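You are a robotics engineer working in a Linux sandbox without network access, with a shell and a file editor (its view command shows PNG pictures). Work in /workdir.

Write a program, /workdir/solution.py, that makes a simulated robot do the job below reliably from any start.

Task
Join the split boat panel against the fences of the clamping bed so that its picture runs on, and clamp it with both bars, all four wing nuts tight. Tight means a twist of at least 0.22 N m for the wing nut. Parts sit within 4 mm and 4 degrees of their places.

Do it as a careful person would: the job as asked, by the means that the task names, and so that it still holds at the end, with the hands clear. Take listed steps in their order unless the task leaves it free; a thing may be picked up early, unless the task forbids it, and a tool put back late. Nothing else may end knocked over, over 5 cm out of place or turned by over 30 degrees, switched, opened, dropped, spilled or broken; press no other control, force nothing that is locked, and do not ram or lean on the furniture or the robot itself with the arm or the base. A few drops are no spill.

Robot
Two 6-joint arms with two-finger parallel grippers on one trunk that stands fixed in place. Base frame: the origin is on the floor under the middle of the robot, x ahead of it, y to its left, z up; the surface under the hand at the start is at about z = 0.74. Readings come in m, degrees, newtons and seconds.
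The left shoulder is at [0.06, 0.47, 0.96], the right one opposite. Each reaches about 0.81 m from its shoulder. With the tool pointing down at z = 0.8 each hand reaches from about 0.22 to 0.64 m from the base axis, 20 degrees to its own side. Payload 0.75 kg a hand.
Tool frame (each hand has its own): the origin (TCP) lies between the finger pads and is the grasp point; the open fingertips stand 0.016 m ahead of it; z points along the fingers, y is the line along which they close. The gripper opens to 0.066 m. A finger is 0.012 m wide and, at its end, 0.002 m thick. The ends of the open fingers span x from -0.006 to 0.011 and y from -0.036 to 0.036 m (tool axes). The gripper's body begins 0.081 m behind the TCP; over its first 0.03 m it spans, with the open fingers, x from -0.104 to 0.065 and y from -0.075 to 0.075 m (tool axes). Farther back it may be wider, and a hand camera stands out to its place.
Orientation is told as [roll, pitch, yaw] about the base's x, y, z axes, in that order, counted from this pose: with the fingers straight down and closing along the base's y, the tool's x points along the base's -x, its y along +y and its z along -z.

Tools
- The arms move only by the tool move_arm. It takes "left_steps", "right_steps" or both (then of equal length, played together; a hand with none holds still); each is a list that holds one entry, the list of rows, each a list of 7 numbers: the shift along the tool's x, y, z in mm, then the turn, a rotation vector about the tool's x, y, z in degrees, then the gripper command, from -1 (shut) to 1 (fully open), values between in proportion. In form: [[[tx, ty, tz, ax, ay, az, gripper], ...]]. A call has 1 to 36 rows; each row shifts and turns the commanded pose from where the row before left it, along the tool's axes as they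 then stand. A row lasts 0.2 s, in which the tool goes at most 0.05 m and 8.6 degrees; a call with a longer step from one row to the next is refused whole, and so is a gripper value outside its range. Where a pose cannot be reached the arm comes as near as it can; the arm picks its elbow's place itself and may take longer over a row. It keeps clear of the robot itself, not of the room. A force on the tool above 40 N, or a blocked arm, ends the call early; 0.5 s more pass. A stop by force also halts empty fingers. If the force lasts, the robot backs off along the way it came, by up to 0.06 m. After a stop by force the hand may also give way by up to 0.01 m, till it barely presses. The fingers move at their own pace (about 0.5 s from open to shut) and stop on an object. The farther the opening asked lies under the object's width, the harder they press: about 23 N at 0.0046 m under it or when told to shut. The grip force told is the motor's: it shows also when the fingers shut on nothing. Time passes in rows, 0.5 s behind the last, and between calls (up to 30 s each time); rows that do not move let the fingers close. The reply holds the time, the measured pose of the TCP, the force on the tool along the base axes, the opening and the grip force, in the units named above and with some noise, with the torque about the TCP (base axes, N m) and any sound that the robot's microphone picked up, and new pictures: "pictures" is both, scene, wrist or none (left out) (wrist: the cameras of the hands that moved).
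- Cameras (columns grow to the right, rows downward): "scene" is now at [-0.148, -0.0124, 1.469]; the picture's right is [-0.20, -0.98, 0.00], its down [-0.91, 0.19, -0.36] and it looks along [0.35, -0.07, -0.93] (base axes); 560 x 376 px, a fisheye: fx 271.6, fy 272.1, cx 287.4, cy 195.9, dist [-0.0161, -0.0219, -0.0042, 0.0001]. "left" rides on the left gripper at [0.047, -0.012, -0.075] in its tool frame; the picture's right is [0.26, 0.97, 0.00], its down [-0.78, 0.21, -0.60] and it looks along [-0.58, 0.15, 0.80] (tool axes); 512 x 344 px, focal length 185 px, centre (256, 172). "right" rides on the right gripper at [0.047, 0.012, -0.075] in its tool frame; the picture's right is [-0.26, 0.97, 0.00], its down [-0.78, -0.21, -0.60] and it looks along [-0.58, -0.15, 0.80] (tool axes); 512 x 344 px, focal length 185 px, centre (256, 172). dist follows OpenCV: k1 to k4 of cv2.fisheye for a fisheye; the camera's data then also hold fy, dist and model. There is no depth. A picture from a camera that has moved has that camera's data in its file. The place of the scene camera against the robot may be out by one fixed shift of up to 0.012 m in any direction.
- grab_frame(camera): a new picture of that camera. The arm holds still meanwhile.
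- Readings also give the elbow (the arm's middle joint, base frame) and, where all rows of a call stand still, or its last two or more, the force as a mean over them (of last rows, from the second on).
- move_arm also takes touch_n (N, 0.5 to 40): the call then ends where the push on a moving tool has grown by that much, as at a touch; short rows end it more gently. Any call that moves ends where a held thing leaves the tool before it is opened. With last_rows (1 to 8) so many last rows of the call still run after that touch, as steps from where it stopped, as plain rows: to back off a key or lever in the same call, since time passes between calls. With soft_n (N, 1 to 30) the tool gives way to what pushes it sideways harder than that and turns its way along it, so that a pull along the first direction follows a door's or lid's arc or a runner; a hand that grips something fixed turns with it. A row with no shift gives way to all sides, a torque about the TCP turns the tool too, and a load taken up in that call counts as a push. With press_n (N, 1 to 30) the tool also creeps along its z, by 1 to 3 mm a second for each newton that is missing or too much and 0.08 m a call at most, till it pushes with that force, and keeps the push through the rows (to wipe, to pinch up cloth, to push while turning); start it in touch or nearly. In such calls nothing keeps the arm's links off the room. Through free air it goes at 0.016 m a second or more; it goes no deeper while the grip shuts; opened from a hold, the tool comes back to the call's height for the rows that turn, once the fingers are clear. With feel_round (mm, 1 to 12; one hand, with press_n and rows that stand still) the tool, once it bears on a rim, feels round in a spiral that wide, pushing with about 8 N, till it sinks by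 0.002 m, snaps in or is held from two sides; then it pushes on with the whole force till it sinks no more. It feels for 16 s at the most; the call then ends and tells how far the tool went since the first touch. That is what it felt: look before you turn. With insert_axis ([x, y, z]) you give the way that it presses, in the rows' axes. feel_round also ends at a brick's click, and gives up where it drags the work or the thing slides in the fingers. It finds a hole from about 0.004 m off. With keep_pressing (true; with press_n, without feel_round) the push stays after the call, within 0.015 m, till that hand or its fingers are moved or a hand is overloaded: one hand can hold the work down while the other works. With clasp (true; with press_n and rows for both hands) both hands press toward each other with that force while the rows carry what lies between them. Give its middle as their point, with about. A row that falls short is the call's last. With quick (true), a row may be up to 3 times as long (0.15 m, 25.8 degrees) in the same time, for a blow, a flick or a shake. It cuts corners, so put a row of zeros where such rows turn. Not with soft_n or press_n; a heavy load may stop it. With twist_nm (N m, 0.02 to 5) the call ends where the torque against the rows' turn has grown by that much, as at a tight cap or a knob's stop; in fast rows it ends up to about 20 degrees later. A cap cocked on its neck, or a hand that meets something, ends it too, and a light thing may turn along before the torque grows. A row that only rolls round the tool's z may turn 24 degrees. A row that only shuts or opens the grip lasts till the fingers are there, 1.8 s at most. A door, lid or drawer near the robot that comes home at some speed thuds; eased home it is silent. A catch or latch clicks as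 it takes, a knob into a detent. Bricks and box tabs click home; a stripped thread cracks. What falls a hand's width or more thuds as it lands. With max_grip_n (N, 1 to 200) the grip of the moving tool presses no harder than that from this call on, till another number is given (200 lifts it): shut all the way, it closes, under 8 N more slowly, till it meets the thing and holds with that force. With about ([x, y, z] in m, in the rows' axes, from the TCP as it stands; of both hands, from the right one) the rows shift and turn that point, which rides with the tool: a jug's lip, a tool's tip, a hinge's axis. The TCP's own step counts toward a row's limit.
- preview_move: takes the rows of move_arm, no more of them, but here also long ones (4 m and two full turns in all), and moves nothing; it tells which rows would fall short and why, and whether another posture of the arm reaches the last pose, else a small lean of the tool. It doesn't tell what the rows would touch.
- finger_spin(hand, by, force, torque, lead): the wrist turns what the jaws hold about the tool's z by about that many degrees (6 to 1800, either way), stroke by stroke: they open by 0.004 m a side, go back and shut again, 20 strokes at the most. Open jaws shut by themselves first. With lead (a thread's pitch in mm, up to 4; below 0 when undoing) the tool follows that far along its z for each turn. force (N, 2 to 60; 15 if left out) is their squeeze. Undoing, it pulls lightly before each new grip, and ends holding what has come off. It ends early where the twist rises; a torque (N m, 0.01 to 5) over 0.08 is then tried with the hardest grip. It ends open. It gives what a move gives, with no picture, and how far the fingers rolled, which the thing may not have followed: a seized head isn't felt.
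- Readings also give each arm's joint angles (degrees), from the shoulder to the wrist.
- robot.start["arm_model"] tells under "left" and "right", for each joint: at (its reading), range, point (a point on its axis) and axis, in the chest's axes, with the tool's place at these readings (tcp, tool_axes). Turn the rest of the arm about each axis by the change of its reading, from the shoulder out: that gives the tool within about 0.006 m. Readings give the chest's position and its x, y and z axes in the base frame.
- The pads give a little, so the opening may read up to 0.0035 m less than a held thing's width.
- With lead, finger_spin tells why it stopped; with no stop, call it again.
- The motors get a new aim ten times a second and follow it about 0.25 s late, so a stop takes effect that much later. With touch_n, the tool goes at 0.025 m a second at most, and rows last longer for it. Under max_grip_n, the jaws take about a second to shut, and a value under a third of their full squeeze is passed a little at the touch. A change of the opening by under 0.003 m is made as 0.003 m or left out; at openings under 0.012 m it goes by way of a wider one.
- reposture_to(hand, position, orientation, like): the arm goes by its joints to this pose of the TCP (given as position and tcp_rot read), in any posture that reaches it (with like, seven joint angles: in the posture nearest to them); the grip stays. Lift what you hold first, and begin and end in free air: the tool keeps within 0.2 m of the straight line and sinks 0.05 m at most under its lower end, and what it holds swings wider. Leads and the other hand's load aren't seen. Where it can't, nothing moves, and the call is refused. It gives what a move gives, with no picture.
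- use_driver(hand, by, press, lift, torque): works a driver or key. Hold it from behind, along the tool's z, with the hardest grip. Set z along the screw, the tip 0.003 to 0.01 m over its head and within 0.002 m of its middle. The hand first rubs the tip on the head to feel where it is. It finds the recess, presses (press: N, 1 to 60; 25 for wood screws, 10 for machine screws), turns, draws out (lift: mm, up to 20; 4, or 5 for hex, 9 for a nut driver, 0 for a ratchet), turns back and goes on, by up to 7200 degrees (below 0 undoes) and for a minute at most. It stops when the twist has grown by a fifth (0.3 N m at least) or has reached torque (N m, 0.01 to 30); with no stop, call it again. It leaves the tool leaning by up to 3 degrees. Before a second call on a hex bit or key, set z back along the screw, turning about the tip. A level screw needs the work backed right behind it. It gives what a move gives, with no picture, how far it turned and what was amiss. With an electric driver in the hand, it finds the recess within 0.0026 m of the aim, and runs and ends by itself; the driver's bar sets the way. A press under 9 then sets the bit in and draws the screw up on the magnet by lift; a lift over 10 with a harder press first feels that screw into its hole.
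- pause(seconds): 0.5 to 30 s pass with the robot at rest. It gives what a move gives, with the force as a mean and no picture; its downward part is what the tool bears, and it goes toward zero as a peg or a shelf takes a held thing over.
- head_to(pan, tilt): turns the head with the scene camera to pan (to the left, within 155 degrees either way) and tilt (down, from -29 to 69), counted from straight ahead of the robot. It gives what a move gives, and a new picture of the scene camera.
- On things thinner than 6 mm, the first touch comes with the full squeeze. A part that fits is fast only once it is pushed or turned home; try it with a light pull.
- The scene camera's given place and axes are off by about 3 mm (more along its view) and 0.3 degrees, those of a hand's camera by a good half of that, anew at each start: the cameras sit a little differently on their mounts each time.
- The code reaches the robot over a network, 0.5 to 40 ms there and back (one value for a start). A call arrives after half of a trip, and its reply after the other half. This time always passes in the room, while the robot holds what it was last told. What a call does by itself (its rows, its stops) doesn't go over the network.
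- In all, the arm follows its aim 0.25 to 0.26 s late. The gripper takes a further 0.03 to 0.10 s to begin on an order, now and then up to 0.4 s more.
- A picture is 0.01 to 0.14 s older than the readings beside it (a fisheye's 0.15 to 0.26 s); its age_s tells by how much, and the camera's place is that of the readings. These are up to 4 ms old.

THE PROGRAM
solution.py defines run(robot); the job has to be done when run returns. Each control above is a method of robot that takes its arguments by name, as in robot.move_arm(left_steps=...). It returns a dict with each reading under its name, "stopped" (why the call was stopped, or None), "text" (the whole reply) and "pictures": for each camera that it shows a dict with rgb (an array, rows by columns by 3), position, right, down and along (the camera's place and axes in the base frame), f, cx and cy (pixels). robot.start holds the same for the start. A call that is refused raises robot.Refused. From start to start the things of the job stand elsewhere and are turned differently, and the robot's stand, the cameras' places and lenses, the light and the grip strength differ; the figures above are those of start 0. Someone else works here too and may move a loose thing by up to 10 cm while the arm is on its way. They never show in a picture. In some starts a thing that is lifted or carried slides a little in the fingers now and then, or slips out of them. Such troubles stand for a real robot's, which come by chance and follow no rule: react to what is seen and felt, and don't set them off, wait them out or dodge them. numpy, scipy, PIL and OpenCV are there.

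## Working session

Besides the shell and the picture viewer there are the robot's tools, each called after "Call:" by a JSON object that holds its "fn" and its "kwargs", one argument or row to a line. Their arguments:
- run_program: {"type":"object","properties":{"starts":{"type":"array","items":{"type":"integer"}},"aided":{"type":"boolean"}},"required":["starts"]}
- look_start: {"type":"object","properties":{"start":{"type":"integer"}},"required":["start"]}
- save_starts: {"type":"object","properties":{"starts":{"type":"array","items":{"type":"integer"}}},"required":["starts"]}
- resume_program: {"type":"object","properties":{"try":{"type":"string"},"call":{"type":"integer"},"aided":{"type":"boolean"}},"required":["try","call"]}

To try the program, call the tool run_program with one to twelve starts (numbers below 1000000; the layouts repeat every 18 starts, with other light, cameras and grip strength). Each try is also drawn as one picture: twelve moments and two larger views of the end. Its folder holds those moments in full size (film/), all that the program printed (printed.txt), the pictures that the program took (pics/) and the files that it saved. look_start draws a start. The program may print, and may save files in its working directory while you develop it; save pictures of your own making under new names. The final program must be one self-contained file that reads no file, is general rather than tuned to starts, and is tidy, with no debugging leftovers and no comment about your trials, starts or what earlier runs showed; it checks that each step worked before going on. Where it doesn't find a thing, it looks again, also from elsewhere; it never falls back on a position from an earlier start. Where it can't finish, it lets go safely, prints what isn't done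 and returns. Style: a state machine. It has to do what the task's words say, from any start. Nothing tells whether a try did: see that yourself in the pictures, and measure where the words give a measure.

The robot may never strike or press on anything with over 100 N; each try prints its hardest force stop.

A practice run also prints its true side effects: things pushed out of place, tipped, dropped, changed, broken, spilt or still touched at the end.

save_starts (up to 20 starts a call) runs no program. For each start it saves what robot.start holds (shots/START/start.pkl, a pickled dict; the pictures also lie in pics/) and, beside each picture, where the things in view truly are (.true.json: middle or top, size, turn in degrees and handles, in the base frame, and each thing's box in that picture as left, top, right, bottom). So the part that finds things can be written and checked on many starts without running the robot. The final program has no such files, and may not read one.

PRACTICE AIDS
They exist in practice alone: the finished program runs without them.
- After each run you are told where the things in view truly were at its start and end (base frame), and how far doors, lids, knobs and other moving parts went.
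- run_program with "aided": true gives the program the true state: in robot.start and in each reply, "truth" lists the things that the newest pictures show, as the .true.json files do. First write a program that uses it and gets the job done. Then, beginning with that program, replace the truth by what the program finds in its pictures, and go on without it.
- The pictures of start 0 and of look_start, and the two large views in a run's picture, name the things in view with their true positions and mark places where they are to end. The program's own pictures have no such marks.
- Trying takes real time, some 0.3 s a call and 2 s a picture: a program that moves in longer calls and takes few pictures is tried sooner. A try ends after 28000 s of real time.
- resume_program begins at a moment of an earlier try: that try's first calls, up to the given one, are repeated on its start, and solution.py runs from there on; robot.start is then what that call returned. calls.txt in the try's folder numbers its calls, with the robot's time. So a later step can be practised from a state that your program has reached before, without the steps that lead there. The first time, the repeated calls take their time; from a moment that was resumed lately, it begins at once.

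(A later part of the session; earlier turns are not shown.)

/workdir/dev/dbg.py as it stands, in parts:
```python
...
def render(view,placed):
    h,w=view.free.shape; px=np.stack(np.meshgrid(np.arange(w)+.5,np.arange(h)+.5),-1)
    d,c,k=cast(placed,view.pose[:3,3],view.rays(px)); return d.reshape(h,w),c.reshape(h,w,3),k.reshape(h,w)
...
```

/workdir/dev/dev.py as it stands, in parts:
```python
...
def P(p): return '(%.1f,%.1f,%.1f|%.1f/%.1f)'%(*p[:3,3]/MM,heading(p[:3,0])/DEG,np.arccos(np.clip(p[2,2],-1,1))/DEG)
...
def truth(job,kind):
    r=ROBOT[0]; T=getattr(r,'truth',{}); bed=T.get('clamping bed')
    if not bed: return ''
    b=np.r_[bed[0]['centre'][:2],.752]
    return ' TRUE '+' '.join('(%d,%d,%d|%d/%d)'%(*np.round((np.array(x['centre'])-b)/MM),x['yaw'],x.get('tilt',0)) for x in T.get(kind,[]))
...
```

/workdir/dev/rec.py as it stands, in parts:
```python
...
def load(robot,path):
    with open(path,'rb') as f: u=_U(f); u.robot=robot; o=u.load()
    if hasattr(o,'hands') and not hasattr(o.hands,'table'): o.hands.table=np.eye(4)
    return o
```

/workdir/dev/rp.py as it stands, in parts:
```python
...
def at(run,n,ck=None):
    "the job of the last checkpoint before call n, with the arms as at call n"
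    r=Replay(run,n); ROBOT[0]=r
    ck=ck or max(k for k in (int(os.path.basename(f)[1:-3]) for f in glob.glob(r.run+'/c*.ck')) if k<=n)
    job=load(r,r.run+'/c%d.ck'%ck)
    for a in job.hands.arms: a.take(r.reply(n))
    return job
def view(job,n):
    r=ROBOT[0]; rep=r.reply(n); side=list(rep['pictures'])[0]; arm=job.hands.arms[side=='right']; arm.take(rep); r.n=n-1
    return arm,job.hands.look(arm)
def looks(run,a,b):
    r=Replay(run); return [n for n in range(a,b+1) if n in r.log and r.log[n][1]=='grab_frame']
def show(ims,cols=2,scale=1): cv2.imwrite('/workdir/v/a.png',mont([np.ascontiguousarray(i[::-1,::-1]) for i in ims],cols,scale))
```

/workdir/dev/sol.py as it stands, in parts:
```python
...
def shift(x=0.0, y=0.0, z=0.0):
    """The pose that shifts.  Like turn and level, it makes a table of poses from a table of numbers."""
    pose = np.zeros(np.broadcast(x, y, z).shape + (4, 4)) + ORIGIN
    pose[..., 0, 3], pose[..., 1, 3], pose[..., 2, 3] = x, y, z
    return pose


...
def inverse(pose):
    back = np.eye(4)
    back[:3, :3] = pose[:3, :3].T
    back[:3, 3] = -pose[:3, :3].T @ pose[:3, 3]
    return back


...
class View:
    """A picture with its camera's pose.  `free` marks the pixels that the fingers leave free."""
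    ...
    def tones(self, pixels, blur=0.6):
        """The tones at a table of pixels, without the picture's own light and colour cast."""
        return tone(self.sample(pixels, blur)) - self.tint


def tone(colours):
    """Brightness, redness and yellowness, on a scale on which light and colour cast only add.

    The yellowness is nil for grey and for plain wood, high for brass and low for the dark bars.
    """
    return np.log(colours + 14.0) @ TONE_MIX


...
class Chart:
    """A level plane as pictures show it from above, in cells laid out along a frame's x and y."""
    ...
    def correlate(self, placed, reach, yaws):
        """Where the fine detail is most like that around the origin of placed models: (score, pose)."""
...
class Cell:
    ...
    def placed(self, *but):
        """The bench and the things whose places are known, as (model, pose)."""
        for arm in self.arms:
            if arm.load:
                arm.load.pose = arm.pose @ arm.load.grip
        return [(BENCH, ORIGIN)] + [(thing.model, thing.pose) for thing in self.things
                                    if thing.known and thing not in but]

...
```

```bash
cd /workdir/dev; cat > q12.py <<'E'
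from rp import *
import json
for run in ('041_start84','041_start87','041_start81','041_start80','041_start89'):
    ck=max(int(os.path.basename(f)[1:-3]) for f in glob.glob('/workdir/runs/%s/c*.ck'%run)); job=at(run,ck); H=job.hands
    f=sorted(glob.glob('/workdir/runs/%s/pics/*scene.png'%run),key=lambda f:int(os.path.basename(f).split('_')[0]))[-1]
    p=json.load(open(f[:-4]+'.json')); im=cv2.imread(sorted(glob.glob('/workdir/runs/%s/film/11*'%run))[0]); h,w=cv2.imread(f).shape[:2]
    p['rgb']=cv2.resize(im,(w,h),interpolation=cv2.INTER_AREA)[...,::-1].copy()
    chart = Chart([View(p)], shift(0.55, 0, TABLE_HEIGHT + 30 * MM), (0.4, 0.6), 5 * MM)
    t=time.time(); score,pose=chart.correlate(H.placed(), (0.14, 0.17), np.arange(-30, 31, 3) * DEG); print(run,im.shape,(h,w),score,P(pose),P(inverse(H.base)),time.time()-t)
E
python3 - < q12.py
```

```text
041_start84 (400, 640, 3) (376, 560) 0.6936393 (495.0,-100.0,770.0|-6.0/0.0) (423.8,-94.5,752.9|-1.6/0.2) 0.18388605117797852
041_start87 (400, 640, 3) (376, 560) 0.70529896 (490.0,-130.0,770.0|0.0/0.0) (464.7,-146.7,751.2|-1.2/0.4) 0.1882646083831787
041_start81 (400, 640, 3) (376, 560) 0.65531766 (640.0,-90.0,770.0|0.0/0.0) (614.4,-97.5,750.1|0.8/0.1) 0.18180179595947266
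041_start80 (400, 640, 3) (376, 560) 0.7156013 (530.0,-45.0,770.0|-3.0/0.0) (522.1,-43.8,755.8|-0.8/0.6) 0.18007922172546387
041_start89 (400, 640, 3) (376, 560) 0.6851861 (530.0,-140.0,770.0|-3.0/0.0) (522.4,-144.4,750.9|-2.5/0.1) 0.18083691596984863
```

```bash
cd /workdir/dev; cat > q13.py <<'E'
from rp import *
run='031_start66'
job=at(run,512); H=job.hands; ims=[]
print([(t.name[:3],t.known,P(t.pose)) for t in H.things], looks(run,500,530))
for n in (512,517):
    arm,v=view(job,n); print(truth(H,'wing nut'))
    h,w=v.free.shape; px=np.stack(np.meshgrid(np.arange(w)+.5,np.arange(h)+.5),-1)
    T=v.tones(px); d,c,k=render(v,[p for p in H.placed() if p[0] is not NUT]); B=tone(c)
    ims+= [v.rgb[...,::-1], cv2.applyColorMap(np.uint8(np.clip((T[...,2]+.1)/.7,0,1)*255),cv2.COLORMAP_JET)]
    sky=(np.abs(c-SKY).sum(-1)<1)&v.free; print(np.percentile(T[sky],(5,25,50,75,95),axis=0), tone(np.array(SKY,float)))
show(ims,2,1.3)
E
python3 - < q13.py
```

```text
[('sun', np.True_, '(0.4,64.6,30.0|0.1/0.0)'), ('red', np.True_, '(-0.0,22.3,30.0|-0.3/0.0)'), ('whi', np.True_, '(-0.4,-20.0,30.0|-0.1/0.0)'), ('spr', np.True_, '(-0.5,-59.9,30.0|0.3/0.0)'), ('cla', np.True_, '(-56.0,-0.0,48.8|90.1/0.2)'), ('cla', np.True_, '(56.4,0.5,51.2|90.1/0.3)'), ('win', np.True_, '(-54.9,-114.9,60.0|136.9/0.0)'), ('win', np.True_, '(-55.0,115.0,67.0|45.4/0.0)'), ('win', np.True_, '(-27.4,-419.0,-1.4|160.1/86.9)'), ('win', np.True_, '(103.5,357.9,8.7|-54.7/90.5)')] [509, 512, 515, 517, 519, 521, 523, 525, 527, 530]
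 TRUE (-56,-115,71|125/0) (21,-73,52|-3/0) (-24,-408,-2|159/87)
[[ 4.6   0.11 -0.13]
 [ 4.81  0.22  0.06]
 [ 4.94  0.27  0.12]
 [ 5.11  0.3   0.14]
 [ 5.27  0.38  0.18]] [4.97 0.3  0.16]
 TRUE (-56,-115,71|125/0) (21,-73,52|-3/0) (-24,-408,-2|159/87)
[[ 4.37  0.21 -0.16]
 [ 4.75  0.28  0.07]
 [ 4.88  0.29  0.14]
 [ 4.95  0.3   0.16]
 [ 5.    0.49  0.18]] [4.97 0.3  0.16]
```

View /workdir/v/a.png

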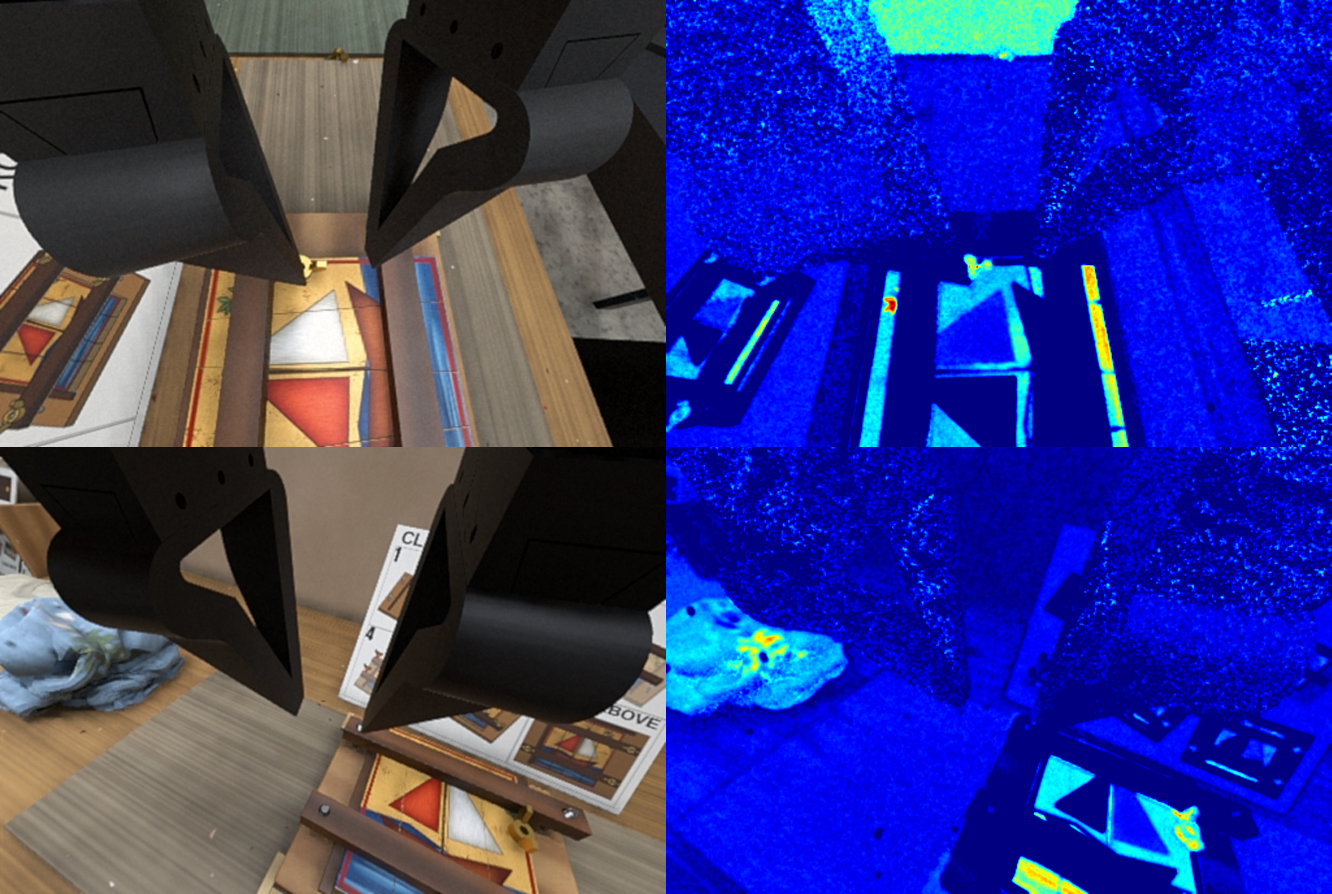

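```bash
cd /workdir; wc -l src/*.py; cat solution.py | head -20; ls src_bak* -d; cat src/34_find.py
```

```text
   115 src/00_head.py
   125 src/10_solids.py
   143 src/20_things.py
   170 src/30_vision.py
    60 src/32_search.py
   156 src/34_find.py
   298 src/40_arm.py
   224 src/50_cell.py
   150 src/55_keep.py
   193 src/60_plan.py
   131 src/65_hands.py
   233 src/70_clamp.py
   291 src/90_job.py
  2289 total
import sys; sys.path.insert(0,'/workdir/dev'); import dev, exp1
def run(robot): dev.start(robot,resume=('041_start87',877),then=exp1.then)
src_bak1
src_bak2
src_bak3
src_bak4
src_bak5
SEARCHED = (0.33, 0.6)      # how far from the bed's middle things are looked for
SCATTER = np.r_[np.eye(3), -np.eye(3)] * 12 * MM


def brassiness(tones):
    """How much tones look like brass, from 0 to 1."""
    bright, red, yellow = np.moveaxis(tones, -1, 0)
    glare = np.maximum(bright - 4.9, 0)
    return np.clip((yellow + 0.1 * glare - 0.08) / 0.12, 0, 1) * np.clip((red + 0.5 * glare + 0.02) / 0.06, 0, 1)


class Patch:
    """A small window of a picture, square to the line of sight to a point: where it shows brass."""
    CELL, HALF = 2 * MM, 18

    def __init__(self, view, point, others):
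        self.eye = view.pose[:3, 3]
        sight = unit(point - self.eye)
        across = unit(np.cross(sight, view.pose[:3, 1]))
        self.axes = np.array([across, np.cross(sight, across)])
        self.grid = np.stack(np.meshgrid(*[np.arange(-self.HALF, self.HALF + 1)] * 2, indexing='ij'), -1)
        points = point + self.grid @ self.axes * self.CELL
        pixels = view.project(points)
        depth, behind, _ = cast(others, self.eye, unit(points - self.eye).reshape(-1, 3))
        vague = (brassiness(tone(behind)) > 0.5) | (depth < np.linalg.norm(point - self.eye) - 25 * MM)
        self.shown = view.shows(pixels) & ~vague.reshape(pixels.shape[:2])
        self.brass = brassiness(view.tones(pixels)) * self.shown
        self.point = point

    def blob(self):
        """Keep the blob nearest the middle; the point of the window at its centre."""
        count, labels = cv2.connectedComponents(cv2.dilate(np.uint8(self.brass > 0.5), np.ones((2, 2), np.uint8)))
        nearness = np.bincount(labels.ravel(), (self.brass * np.exp(-np.sum(self.grid ** 2, -1) / 100)).ravel())
        self.brass = self.brass * (labels == 1 + nearness[1:].argmax()) if count > 1 else self.brass
        return self.point + np.tensordot(self.brass, self.grid) / (self.brass.sum() + 1e-6) @ self.axes * self.CELL

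    def overlap(self, points):
        """For each cloud of points, the intersection over union of its outline with the brass."""
        size = 2 * self.HALF + 1
        cells = np.clip(np.round((points - self.point) @ self.axes.T / self.CELL).astype(int) + self.HALF, 0, size - 1)
        drawn = np.zeros((len(points), size, size), bool)
        drawn[np.arange(len(points))[:, None], cells[..., 0], cells[..., 1]] = True
        both = np.tensordot(drawn, self.brass)
        return both / (np.sum(drawn & self.shown, (1, 2)) + self.brass.sum() - both + 1e-6)


@functools.cache
def nut_attitudes():
    """Attitudes of a nut about its middle, spread evenly, and a cloud of points inside it in each."""
    grid = np.stack(np.meshgrid(*(np.arange(a, b, 1.4 * MM) for a, b in zip(NUT.low, NUT.high))), -1).reshape(-1, 3)
    gaps = NUT.gap(grid)
    cloud = grid[(gaps < -0.6 * MM) & (gaps > -2 * MM)] - NUT_MIDDLE
    poses = [turn(2, yaw) @ turn(0, tilt * DEG) @ turn(2, spin * DEG)
             for tilt in range(0, 181, 18) for spin in range(0, 180, 18)
             for yaw in np.linspace(0, 2 * np.pi, 1 + int(20 * np.sin(tilt * DEG)), endpoint=False)]
    return np.array(poses), np.array([carry(pose, cloud) for pose in poses], np.float32)


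def facing_views(views, points, most=3):
    """The nearest pictures that show most of these points, newest first among equals."""
    def shown(view):
        ahead = (points - view.pose[:3, 3]) @ view.pose[:3, 2] > 0.02
        return np.mean(view.shows(view.project(points)) & ahead)

    worth = [shown(view) ** 3 / np.linalg.norm(view.pose[:3, 3] - points.mean(0)) for view in views]
    return [views[k] for k in np.argsort(worth)[::-1][:most] if worth[k] > 0.4]


def from_above(placed, points):
    """The height and the colour of what lies topmost at each point; the table where nothing does."""
    depth, colours, _ = cast(placed, 50 * Z, unit(points.reshape(-1, 3) - 50 * Z))
    heights = 50 + unit(points.reshape(-1, 3) - 50 * Z)[:, 2] * depth
    return np.maximum(heights, -BOARD_DROP * MM).reshape(points.shape[:-1]), colours.reshape(points.shape)


def unrest(model, pose, others):
    """How far a thing at that pose would float in the air or stick in the others."""
    points = np.r_[model.skin, model.skin * 0.2 + (model.low + model.high) * 0.4]
    return abs(clearance(carry(pose, points), [*others, (TABLE, ORIGIN)]))


def nut_spots(views, others):
    """Points at which the pictures show a blob of brass, the most likely first."""
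    spots = []
    for view in views:
        chart = Chart([view], shift(z=6 * MM), SEARCHED, 2.5 * MM)
        brass = np.float32(brassiness(chart.tones) * (chart.best > 0))
        score = cv2.GaussianBlur(brass, (0, 0), 3.5) - cv2.blur(brass, (31, 31))
        peaks = (score == cv2.dilate(score, np.ones((13, 13), np.uint8))) & (score > 0.15)
        for point, worth in zip(chart.points[peaks], score[peaks] * chart.best[peaks]):
            _, behind, _ = cast(others, view.pose[:3, 3], unit(point - view.pose[:3, 3] + SCATTER))
            if brassiness(tone(behind)).mean() < 0.3 and SURROUNDS.gap(point + 20 * MM * Z) > -10 * MM:
                spots.append((worth, point))
    found = []
    for _, point in sorted(spots, key=lambda spot: -spot[0]):
        if all(np.linalg.norm(point - other) > 25 * MM for other in found):
            found.append(point)
    return found


def fit_nut(views, point, others):
    """Fits of a nut that lies near a point, whatever its attitude."""
    views = facing_views(views, point + SCATTER)
    if not views:
        return []
    for _ in range(2):
        patches = [Patch(view, point, others) for view in views]
        matrix = np.diag([0.01, 0.01, 0.05])
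        target = matrix @ np.r_[point[:2], from_above(others, point)[0] + 10 * MM]
        for patch in patches:
            middle = patch.blob()
            across = patch.axes.T @ patch.axes * min(1, patch.brass.sum() / 60)
            matrix, target = matrix + across, target + across @ middle
        point = np.linalg.solve(matrix, target)
    attitudes, clouds = nut_attitudes()
    scores = np.mean([patch.overlap(clouds + np.float32(point)) for patch in patches], 0)
    fits = []
    while len(fits) < 5 and scores.max() > 0.25:
        k = scores.argmax()
        scores[np.sum(attitudes[:, :3, :3] * attitudes[k, :3, :3], (1, 2)) > 2.7] = 0
        fit = fit_pose(views, NUT, shift(*point) @ attitudes[k] @ shift(*-NUT_MIDDLE),
                       belief(4, 14), others, (1.4, 1, 1))
        cloud = carry(fit.pose, clouds[0] + NUT_MIDDLE)
        likeness = np.mean([patch.overlap(cloud[None]) for patch in patches])
        fit.worth = fit.share + likeness - unrest(NUT, fit.pose, others) / (30 * MM)
        fits.append(fit)
    return fits


def rested(model, place, stance, others):
    """The poses in which a long thing would come to rest if it were let down at a level place."""
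    corners = carry(stance, model.corners)
    spots = np.c_[every(*np.linspace(corners.min(0), corners.max(0), 9).T[:2]).T, np.zeros(81)]
    heights = from_above(others, carry(place, spots))[0]
    planes = [linprog((0, middle, 1), -(spots + Z), -heights, bounds=(None, None)).x for middle in (-6 * MM, 6 * MM)]
    return [place @ shift(z=height - place[2, 3]) @ turn(1, -np.arctan(along)) @ turn(0, np.arctan(across))
            @ shift(z=-corners[:, 2].min()) @ stance for along, across, height in np.unique(np.round(planes, 3), axis=0)]


def fit_long(views, model, others, faces):
    """Fits of a piece or a bar where it may lie, rolled about its length by one of these angles."""
    chart = Chart(views, shift(z=17 * MM), SEARCHED, 3 * MM)
    colours = BOARD_GREY, TABLE_WOOD, TABLE_GREEN, from_above(others, chart.points)[1]
    ground = np.min([chart.unlike(tone(np.float32(colour))) for colour in colours], 0).clip(0, 0.8)
    ground[SURROUNDS.gap(chart.points) < -20 * MM] = 0
    yaws = np.arange(0, 180 if model is BAR else 360, 6) * DEG
    fits = []
    for stance in turn(0, np.array(faces) * DEG):
        for likeness, place in chart.match(model, stance, ground, yaws, 5):
            for guess in rested(model, place, stance, others) if likeness > -0.18 else ():
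                near = facing_views(views, carry(guess, model.skin[::20]), 4)
                if near:
                    fit = fit_pose(near, model, guess, belief(8, (8, 3, 5)), others, (3, 2, 1, 1))
                    fit.worth = fit.share + likeness - unrest(model, fit.pose, others) / (30 * MM)
                    fits.append(fit)
    return fits
```

```bash
cd /workdir; cat src/90_job.py; cat dev/q13.py
```

```text
# ------------------------------------------------------------------------------------- the job

MOST_TROUBLES = 25
BAR_SEATS = (NEAR * MM, FAR * MM)
MOST_DRAW = 0.15            # for the work board to stay well on the table
LEAST_REACH = 0.27          # how near to the robot a hand can take things


def piece_error(piece):
    """A piece's shift from its place and its turn from there."""
    home = PIECES[piece.name][1]
    return piece.pose[:3, 3] - home[:3, 3], to_six(inverse(home) @ piece.pose)[3:]


def side_of(piece, number):
    """The middle of a piece's side: 0 is its near end, 1 its right cut and 2 its far end."""
    return piece.model.solids[0].rings[0][number:number + 2].mean(0) * (1, 1, 0)


def is_joined(piece):
    """Whether a piece is home.  One that has often been pushed and measured may be a little farther off."""
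    offset, turned = piece_error(piece)
    limit = min(1.9 + 0.3 * piece.checks, 3.3)
    return np.linalg.norm(offset) < limit * MM and np.linalg.norm(turned) < 0.8 * limit * DEG


def is_in_lane(piece):
    """Whether a piece lies on the bed where pushing will bring it home."""
    if not piece.known:
        return False
    offset, turned = piece_error(piece)
    return -30 * MM < offset[0] < 14 * MM and -40 * MM < offset[1] < 3 * MM and abs(offset[2]) < 5 * MM \
        and abs(turned[0]) < 3 * DEG and abs(turned[1]) < 4 * DEG and abs(turned[2]) < 10 * DEG


def is_on_studs(bar, x):
    return bar.known and np.linalg.norm(bar.pose[:2, 3] - (x, 0)) < 4 * MM and abs(bar.pose[0, 0]) < 0.03 \
        and bar.pose[2, 3] < (STUD_TOP + 5) * MM


class Job:
    """The state machine.  Each state is a method that does one step and returns the next state."""

    def __init__(self, robot):
        self.pieces = [Thing(name, model) for name, (model, _) in PIECES.items()]
        self.bars = [Thing('clamping bar', BAR) for _ in BAR_SEATS]
        self.nuts = [Thing('wing nut', NUT) for _ in STUDS]
        self.hands = Clamper(robot, self.pieces + self.bars + self.nuts)
        self.thing, self.goals, self.troubles = None, [], 0
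        self.bed_distance = None    # as it was found
        self.state, self.failed = self.get_ready, None

    def run(self):
        while self.state:
            try:
                self.state = self.state()
            except (Trouble, self.hands.robot.Refused) as trouble:
                print(f'Trouble: {trouble}.')
                self.troubles += 1
                self.failed, self.state = self.state, self.recover if self.troubles < MOST_TROUBLES + 4 else self.report

    def get_ready(self):
        self.hands.set_base(inverse(self.hands.find_bench()))
        self.hands.survey(self.hands.things, self.hands.calibrate())
        self.bed_distance = self.hands.bed_distance
        return self.choose

    def choose(self):
        """Pick the next step from what is known."""
        if self.troubles >= MOST_TROUBLES:
            return self.next_for_board() or self.finish
        return self.next_for_pieces() or self.next_for_bars() or self.next_for_nuts(NEAR) \
            or self.next_for_nuts(FAR) or self.next_for_board() or self.finish

    def next_for_pieces(self):
        for self.thing in self.pieces:
            if not self.thing.known:
                return self.search
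            if is_joined(self.thing):
                if not self.thing.close:
                    return self.check_pieces
            elif is_in_lane(self.thing) and self.thing.pushes < 6:
                return self.push_piece
            elif not self.is_covered():
                return self.lay_piece
        return None

    def next_for_bars(self):
        loose = [bar for bar in self.bars if not any(is_on_studs(bar, x) for x in BAR_SEATS)]
        for x in BAR_SEATS:
            for self.thing in self.bars:
                if is_on_studs(self.thing, x):
                    break
            else:
                if x > 0 and self.should_draw(FAR):
                    return self.draw_board
                self.goals = [([level(x, 0, STUD_TOP * MM, yaw * DEG) @ turn(0, tilt * DEG) @ shift(*-UNDERSIDE)],
                               (tilt / 5) ** 2) for yaw in (90, -90) for tilt in range(-18, 19, 3)]
                return self.pick(loose, self.lay_bar)
            if not self.thing.close:
                return self.check_bar
        return None

    def next_for_nuts(self, x):
        """A bar's two nuts are put on and run down, and then turned tight by turns, each of them twice."""
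        pair = [nut for nut in self.nuts if stud_under(nut) and stud_under(nut)[0] == x]
        if len(pair) == 2 and all(nut.seatings > 1 for nut in pair):
            return None
        if self.should_draw(x):
            return self.draw_board
        if len(pair) == 1 and pair[0].strokes < FREE_STROKES and not pair[0].seatings:
            self.thing = pair[0]
            return self.spin_nut
        for _, y in STUDS[:2]:
            if (x, y) not in map(stud_under, pair):
                self.goals = [(level(x * MM, y * MM, STUD_TOP * MM, yaw * DEG - FIRST_TURN), 0) for yaw in range(0, 360, 15)]
                loose = [nut for nut in self.nuts if not stud_under(nut)]
                return self.pick([nut for nut in loose if nut.known and nut.pose[1, 3] * y > 0] or loose, self.put_nut)
        self.thing, mate = sorted(pair, key=lambda nut: (nut.seatings, nut.tight, nut.strokes))
        return self.tighten_nut if mate.seatings else self.run_nut_down

    def next_for_board(self):
        return self.return_board if abs(self.bed_distance - self.hands.bed_distance) > 20 * MM else None

    def room_to_draw(self):
        """How much nearer the work board may come, with the loose things on it still within the hands' reach."""
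        loose = [bar for bar in self.bars if not any(is_on_studs(bar, x) for x in BAR_SEATS)]
        if any(bar.pose[0, 3] < BOARD.low[0] + BAR_WIDTH * MM for bar in loose if bar.known):
            return 0.0
        loose += [nut for nut in self.nuts if not stud_under(nut)]
        nearest = min([NEAR * MM - 0.06] + [thing.pose[0, 3] for thing in loose if thing.known and is_on_board(thing)])
        return self.hands.bed_distance - max(self.bed_distance - MOST_DRAW, LEAST_REACH - nearest)

    def should_draw(self, x):
        """Whether the studs at x are too far off to work on, and the board is free to come nearer."""
        return self.room_to_draw() > 15 * MM and self.hands.overreach(x, 0.8) > 0

    def is_covered(self):
        """Whether a bar lies over the pieces."""
        return any(is_on_studs(bar, x) for bar in self.bars for x in BAR_SEATS)

    def near_bar(self):
        return next(bar for bar in self.bars if is_on_studs(bar, NEAR * MM))

    def pick(self, things, state):
        """Of like things, go on with one that is in the board's way, else with the easiest to bring to the goals."""
        def cost(thing):
            if not thing.known:
                return 1e3
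            return self.hands.plan(thing, self.goals)[0] + thing.troubles - 20 * (thing.pose[0, 3] < BOARD.low[0])

        self.thing = min(things, key=cost) if len(things) > 1 else things[0]
        return self.search if not self.thing.known else state if self.thing.close else self.inspect

    def search(self):
        self.hands.search(self.thing)
        return self.choose

    def inspect(self):
        self.hands.inspect(self.thing, 0.15 if self.thing.model is NUT else 0.22)
        return self.choose

    def fetch(self):
        """Take the thing up.  Returns the transfer if it goes to a goal; a relay is finished here."""
        _, steps = self.hands.plan(self.thing, self.goals)
        if not steps:
            raise Trouble(f'neither arm can bring the {self.thing.name} to its place')
        step = steps[0]
        self.hands.take(step.arm, self.thing, step.hold)
        if step.rest is None:
            return step
        self.hands.bring(step.arm, shift(z=HOVER) @ step.release)
        self.hands.set_down(step.arm, step.release, step.rest)
        return None

    def lay_piece(self):
        home = PIECES[self.thing.name][1]
        self.goals = [([shift(-6 * MM, -gap * MM) @ home], gap / 30) for gap in (14, 20, 27)]
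        if step := self.fetch():
            self.hands.bring(step.arm, shift(z=HOVER) @ step.release)
            self.hands.set_down(step.arm, step.release, step.release, 8 * MM * X)
            self.thing.pushes = self.thing.checks = 0
        return self.choose

    def push_piece(self):
        """Push a piece along its length, or else the row of pieces from its open side."""
        piece, (offset, turned) = self.thing, piece_error(self.thing)
        piece.pushes += 1
        beyond = (1 + piece.pushes) * MM
        if offset[0] > 2 * MM and piece.pushes > 1:
            self.hands.push(piece, side_of(piece, 2), -X, offset[0] + 3 * MM, 0)
        elif -offset[0] > max(2 * MM, 0.4 * -offset[1]) or (-offset[0] > -offset[1] and abs(turned[2]) < 1 * DEG):
            self.hands.push(piece, side_of(piece, 0), X, -offset[0], beyond)
        else:
            *_, last = itertools.takewhile(is_in_lane, self.pieces[self.pieces.index(piece):])
            self.hands.push(last, side_of(last, 1), Y, -piece_error(last)[0][1], beyond)
        return self.check_pieces

    def check_pieces(self):
        laid = [piece for piece in self.pieces if is_in_lane(piece) or piece is self.thing]
        for piece in laid:
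            piece.pose = level(*piece.pose[:2, 3], PIECES[piece.name][1][2, 3], heading(piece.pose[:3, 0]))
            piece.checks += 1
        for self.thing in self.hands.check(laid, (4, 4, 0.15), (0.2, 0.1, 3)):
            self.thing.close = self.is_covered()
            if not self.thing.close:
                self.hands.lose(self.thing)
        return self.choose

    def lay_bar(self):
        if step := self.fetch():
            self.hands.lay_on_studs(step.arm, step.release)
            self.unsettle()
        return self.choose

    def check_bar(self):
        if self.hands.check([self.thing], (2, 2, 6), (2, 3, 1)):
            self.hands.lose(self.thing)
        return self.choose

    def put_nut(self):
        if step := self.fetch():
            self.hands.start_nut(step.arm, step.release)
        return self.choose

    def spin_nut(self):
        """A bar's first nut is run down to just over it."""
        self.hands.turn_nut(self.thing, FREE_STROKES)
        return self.choose

    def run_nut_down(self):
        """The second nut levers the bar up against the first, so it is turned back till the bar lies flat."""
        self.hands.turn_nut(self.thing, slack=75 * DEG)
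        return self.choose

    def tighten_nut(self):
        self.hands.turn_nut(self.thing)
        return self.choose

    def draw_board(self):
        """Draw the work nearer, so that the hands can stand upright over the far studs."""
        self.hands.slide_board(self.near_bar(), -min(self.hands.overreach(FAR, 0.05), self.room_to_draw()))
        self.unsettle()
        return self.choose

    def return_board(self):
        self.hands.slide_board(self.near_bar(), self.bed_distance - 4 * MM - self.hands.bed_distance)
        return self.choose

    def unsettle(self):
        """The loose things have to be looked at again."""
        clamped = any(nut.tight for nut in self.nuts)
        for thing in self.nuts if clamped else self.nuts + self.pieces:
            thing.close = False

    def recover(self):
        """After a trouble: empty the hands, bring them clear, and doubt what was believed."""
        hands = self.hands
        for arm in hands.arms:
            if thing := arm.load:
                hands.placed()
                if arm.width < 4 * MM:
                    arm.load = None
                elif self.failed == self.recover or not hands.put_aside(arm):
                    hands.put_down(arm)
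                thing.known = False
            if arm.room(arm.q, hands.obstacles(arm)) < 12 * MM:
                hands.withdraw(arm)
        if self.bed_distance is None:
            return self.get_ready if self.troubles < MOST_TROUBLES else self.report
        self.thing.close, self.thing.troubles = False, self.thing.troubles + 1
        if self.failed != self.recover:
            hands.check_bench()
        return self.choose if self.thing.known or self.troubles >= MOST_TROUBLES else self.search

    def finish(self):
        for arm in self.hands.arms:
            self.hands.park(arm)
        return self.report

    def report(self):
        lacks = [f'the {piece.name} is not joined' for piece in self.pieces if not (piece.known and is_joined(piece))]
        lacks += ['a bar is not on its studs' for x in BAR_SEATS if not any(is_on_studs(bar, x) for bar in self.bars)]
        lacks += ['a wing nut is not tight' for nut in self.nuts if not (stud_under(nut) and nut.tight)]
        if self.bed_distance and self.next_for_board():
            lacks.append('the work board is not back in its place')
        print('Not done: ' + '; '.join(lacks) + '.' if lacks else 'The panel is joined and clamped.')


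def run(robot):
    Job(robot).run()
from rp import *
run='031_start66'
job=at(run,512); H=job.hands; ims=[]
print([(t.name[:3],t.known,P(t.pose)) for t in H.things], looks(run,500,530))
for n in (512,517):
    arm,v=view(job,n); print(truth(H,'wing nut'))
    h,w=v.free.shape; px=np.stack(np.meshgrid(np.arange(w)+.5,np.arange(h)+.5),-1)
    T=v.tones(px); d,c,k=render(v,[p for p in H.placed() if p[0] is not NUT]); B=tone(c)
    ims+= [v.rgb[...,::-1], cv2.applyColorMap(np.uint8(np.clip((T[...,2]+.1)/.7,0,1)*255),cv2.COLORMAP_JET)]
    sky=(np.abs(c-SKY).sum(-1)<1)&v.free; print(np.percentile(T[sky],(5,25,50,75,95),axis=0), tone(np.array(SKY,float)))
show(ims,2,1.3)
```

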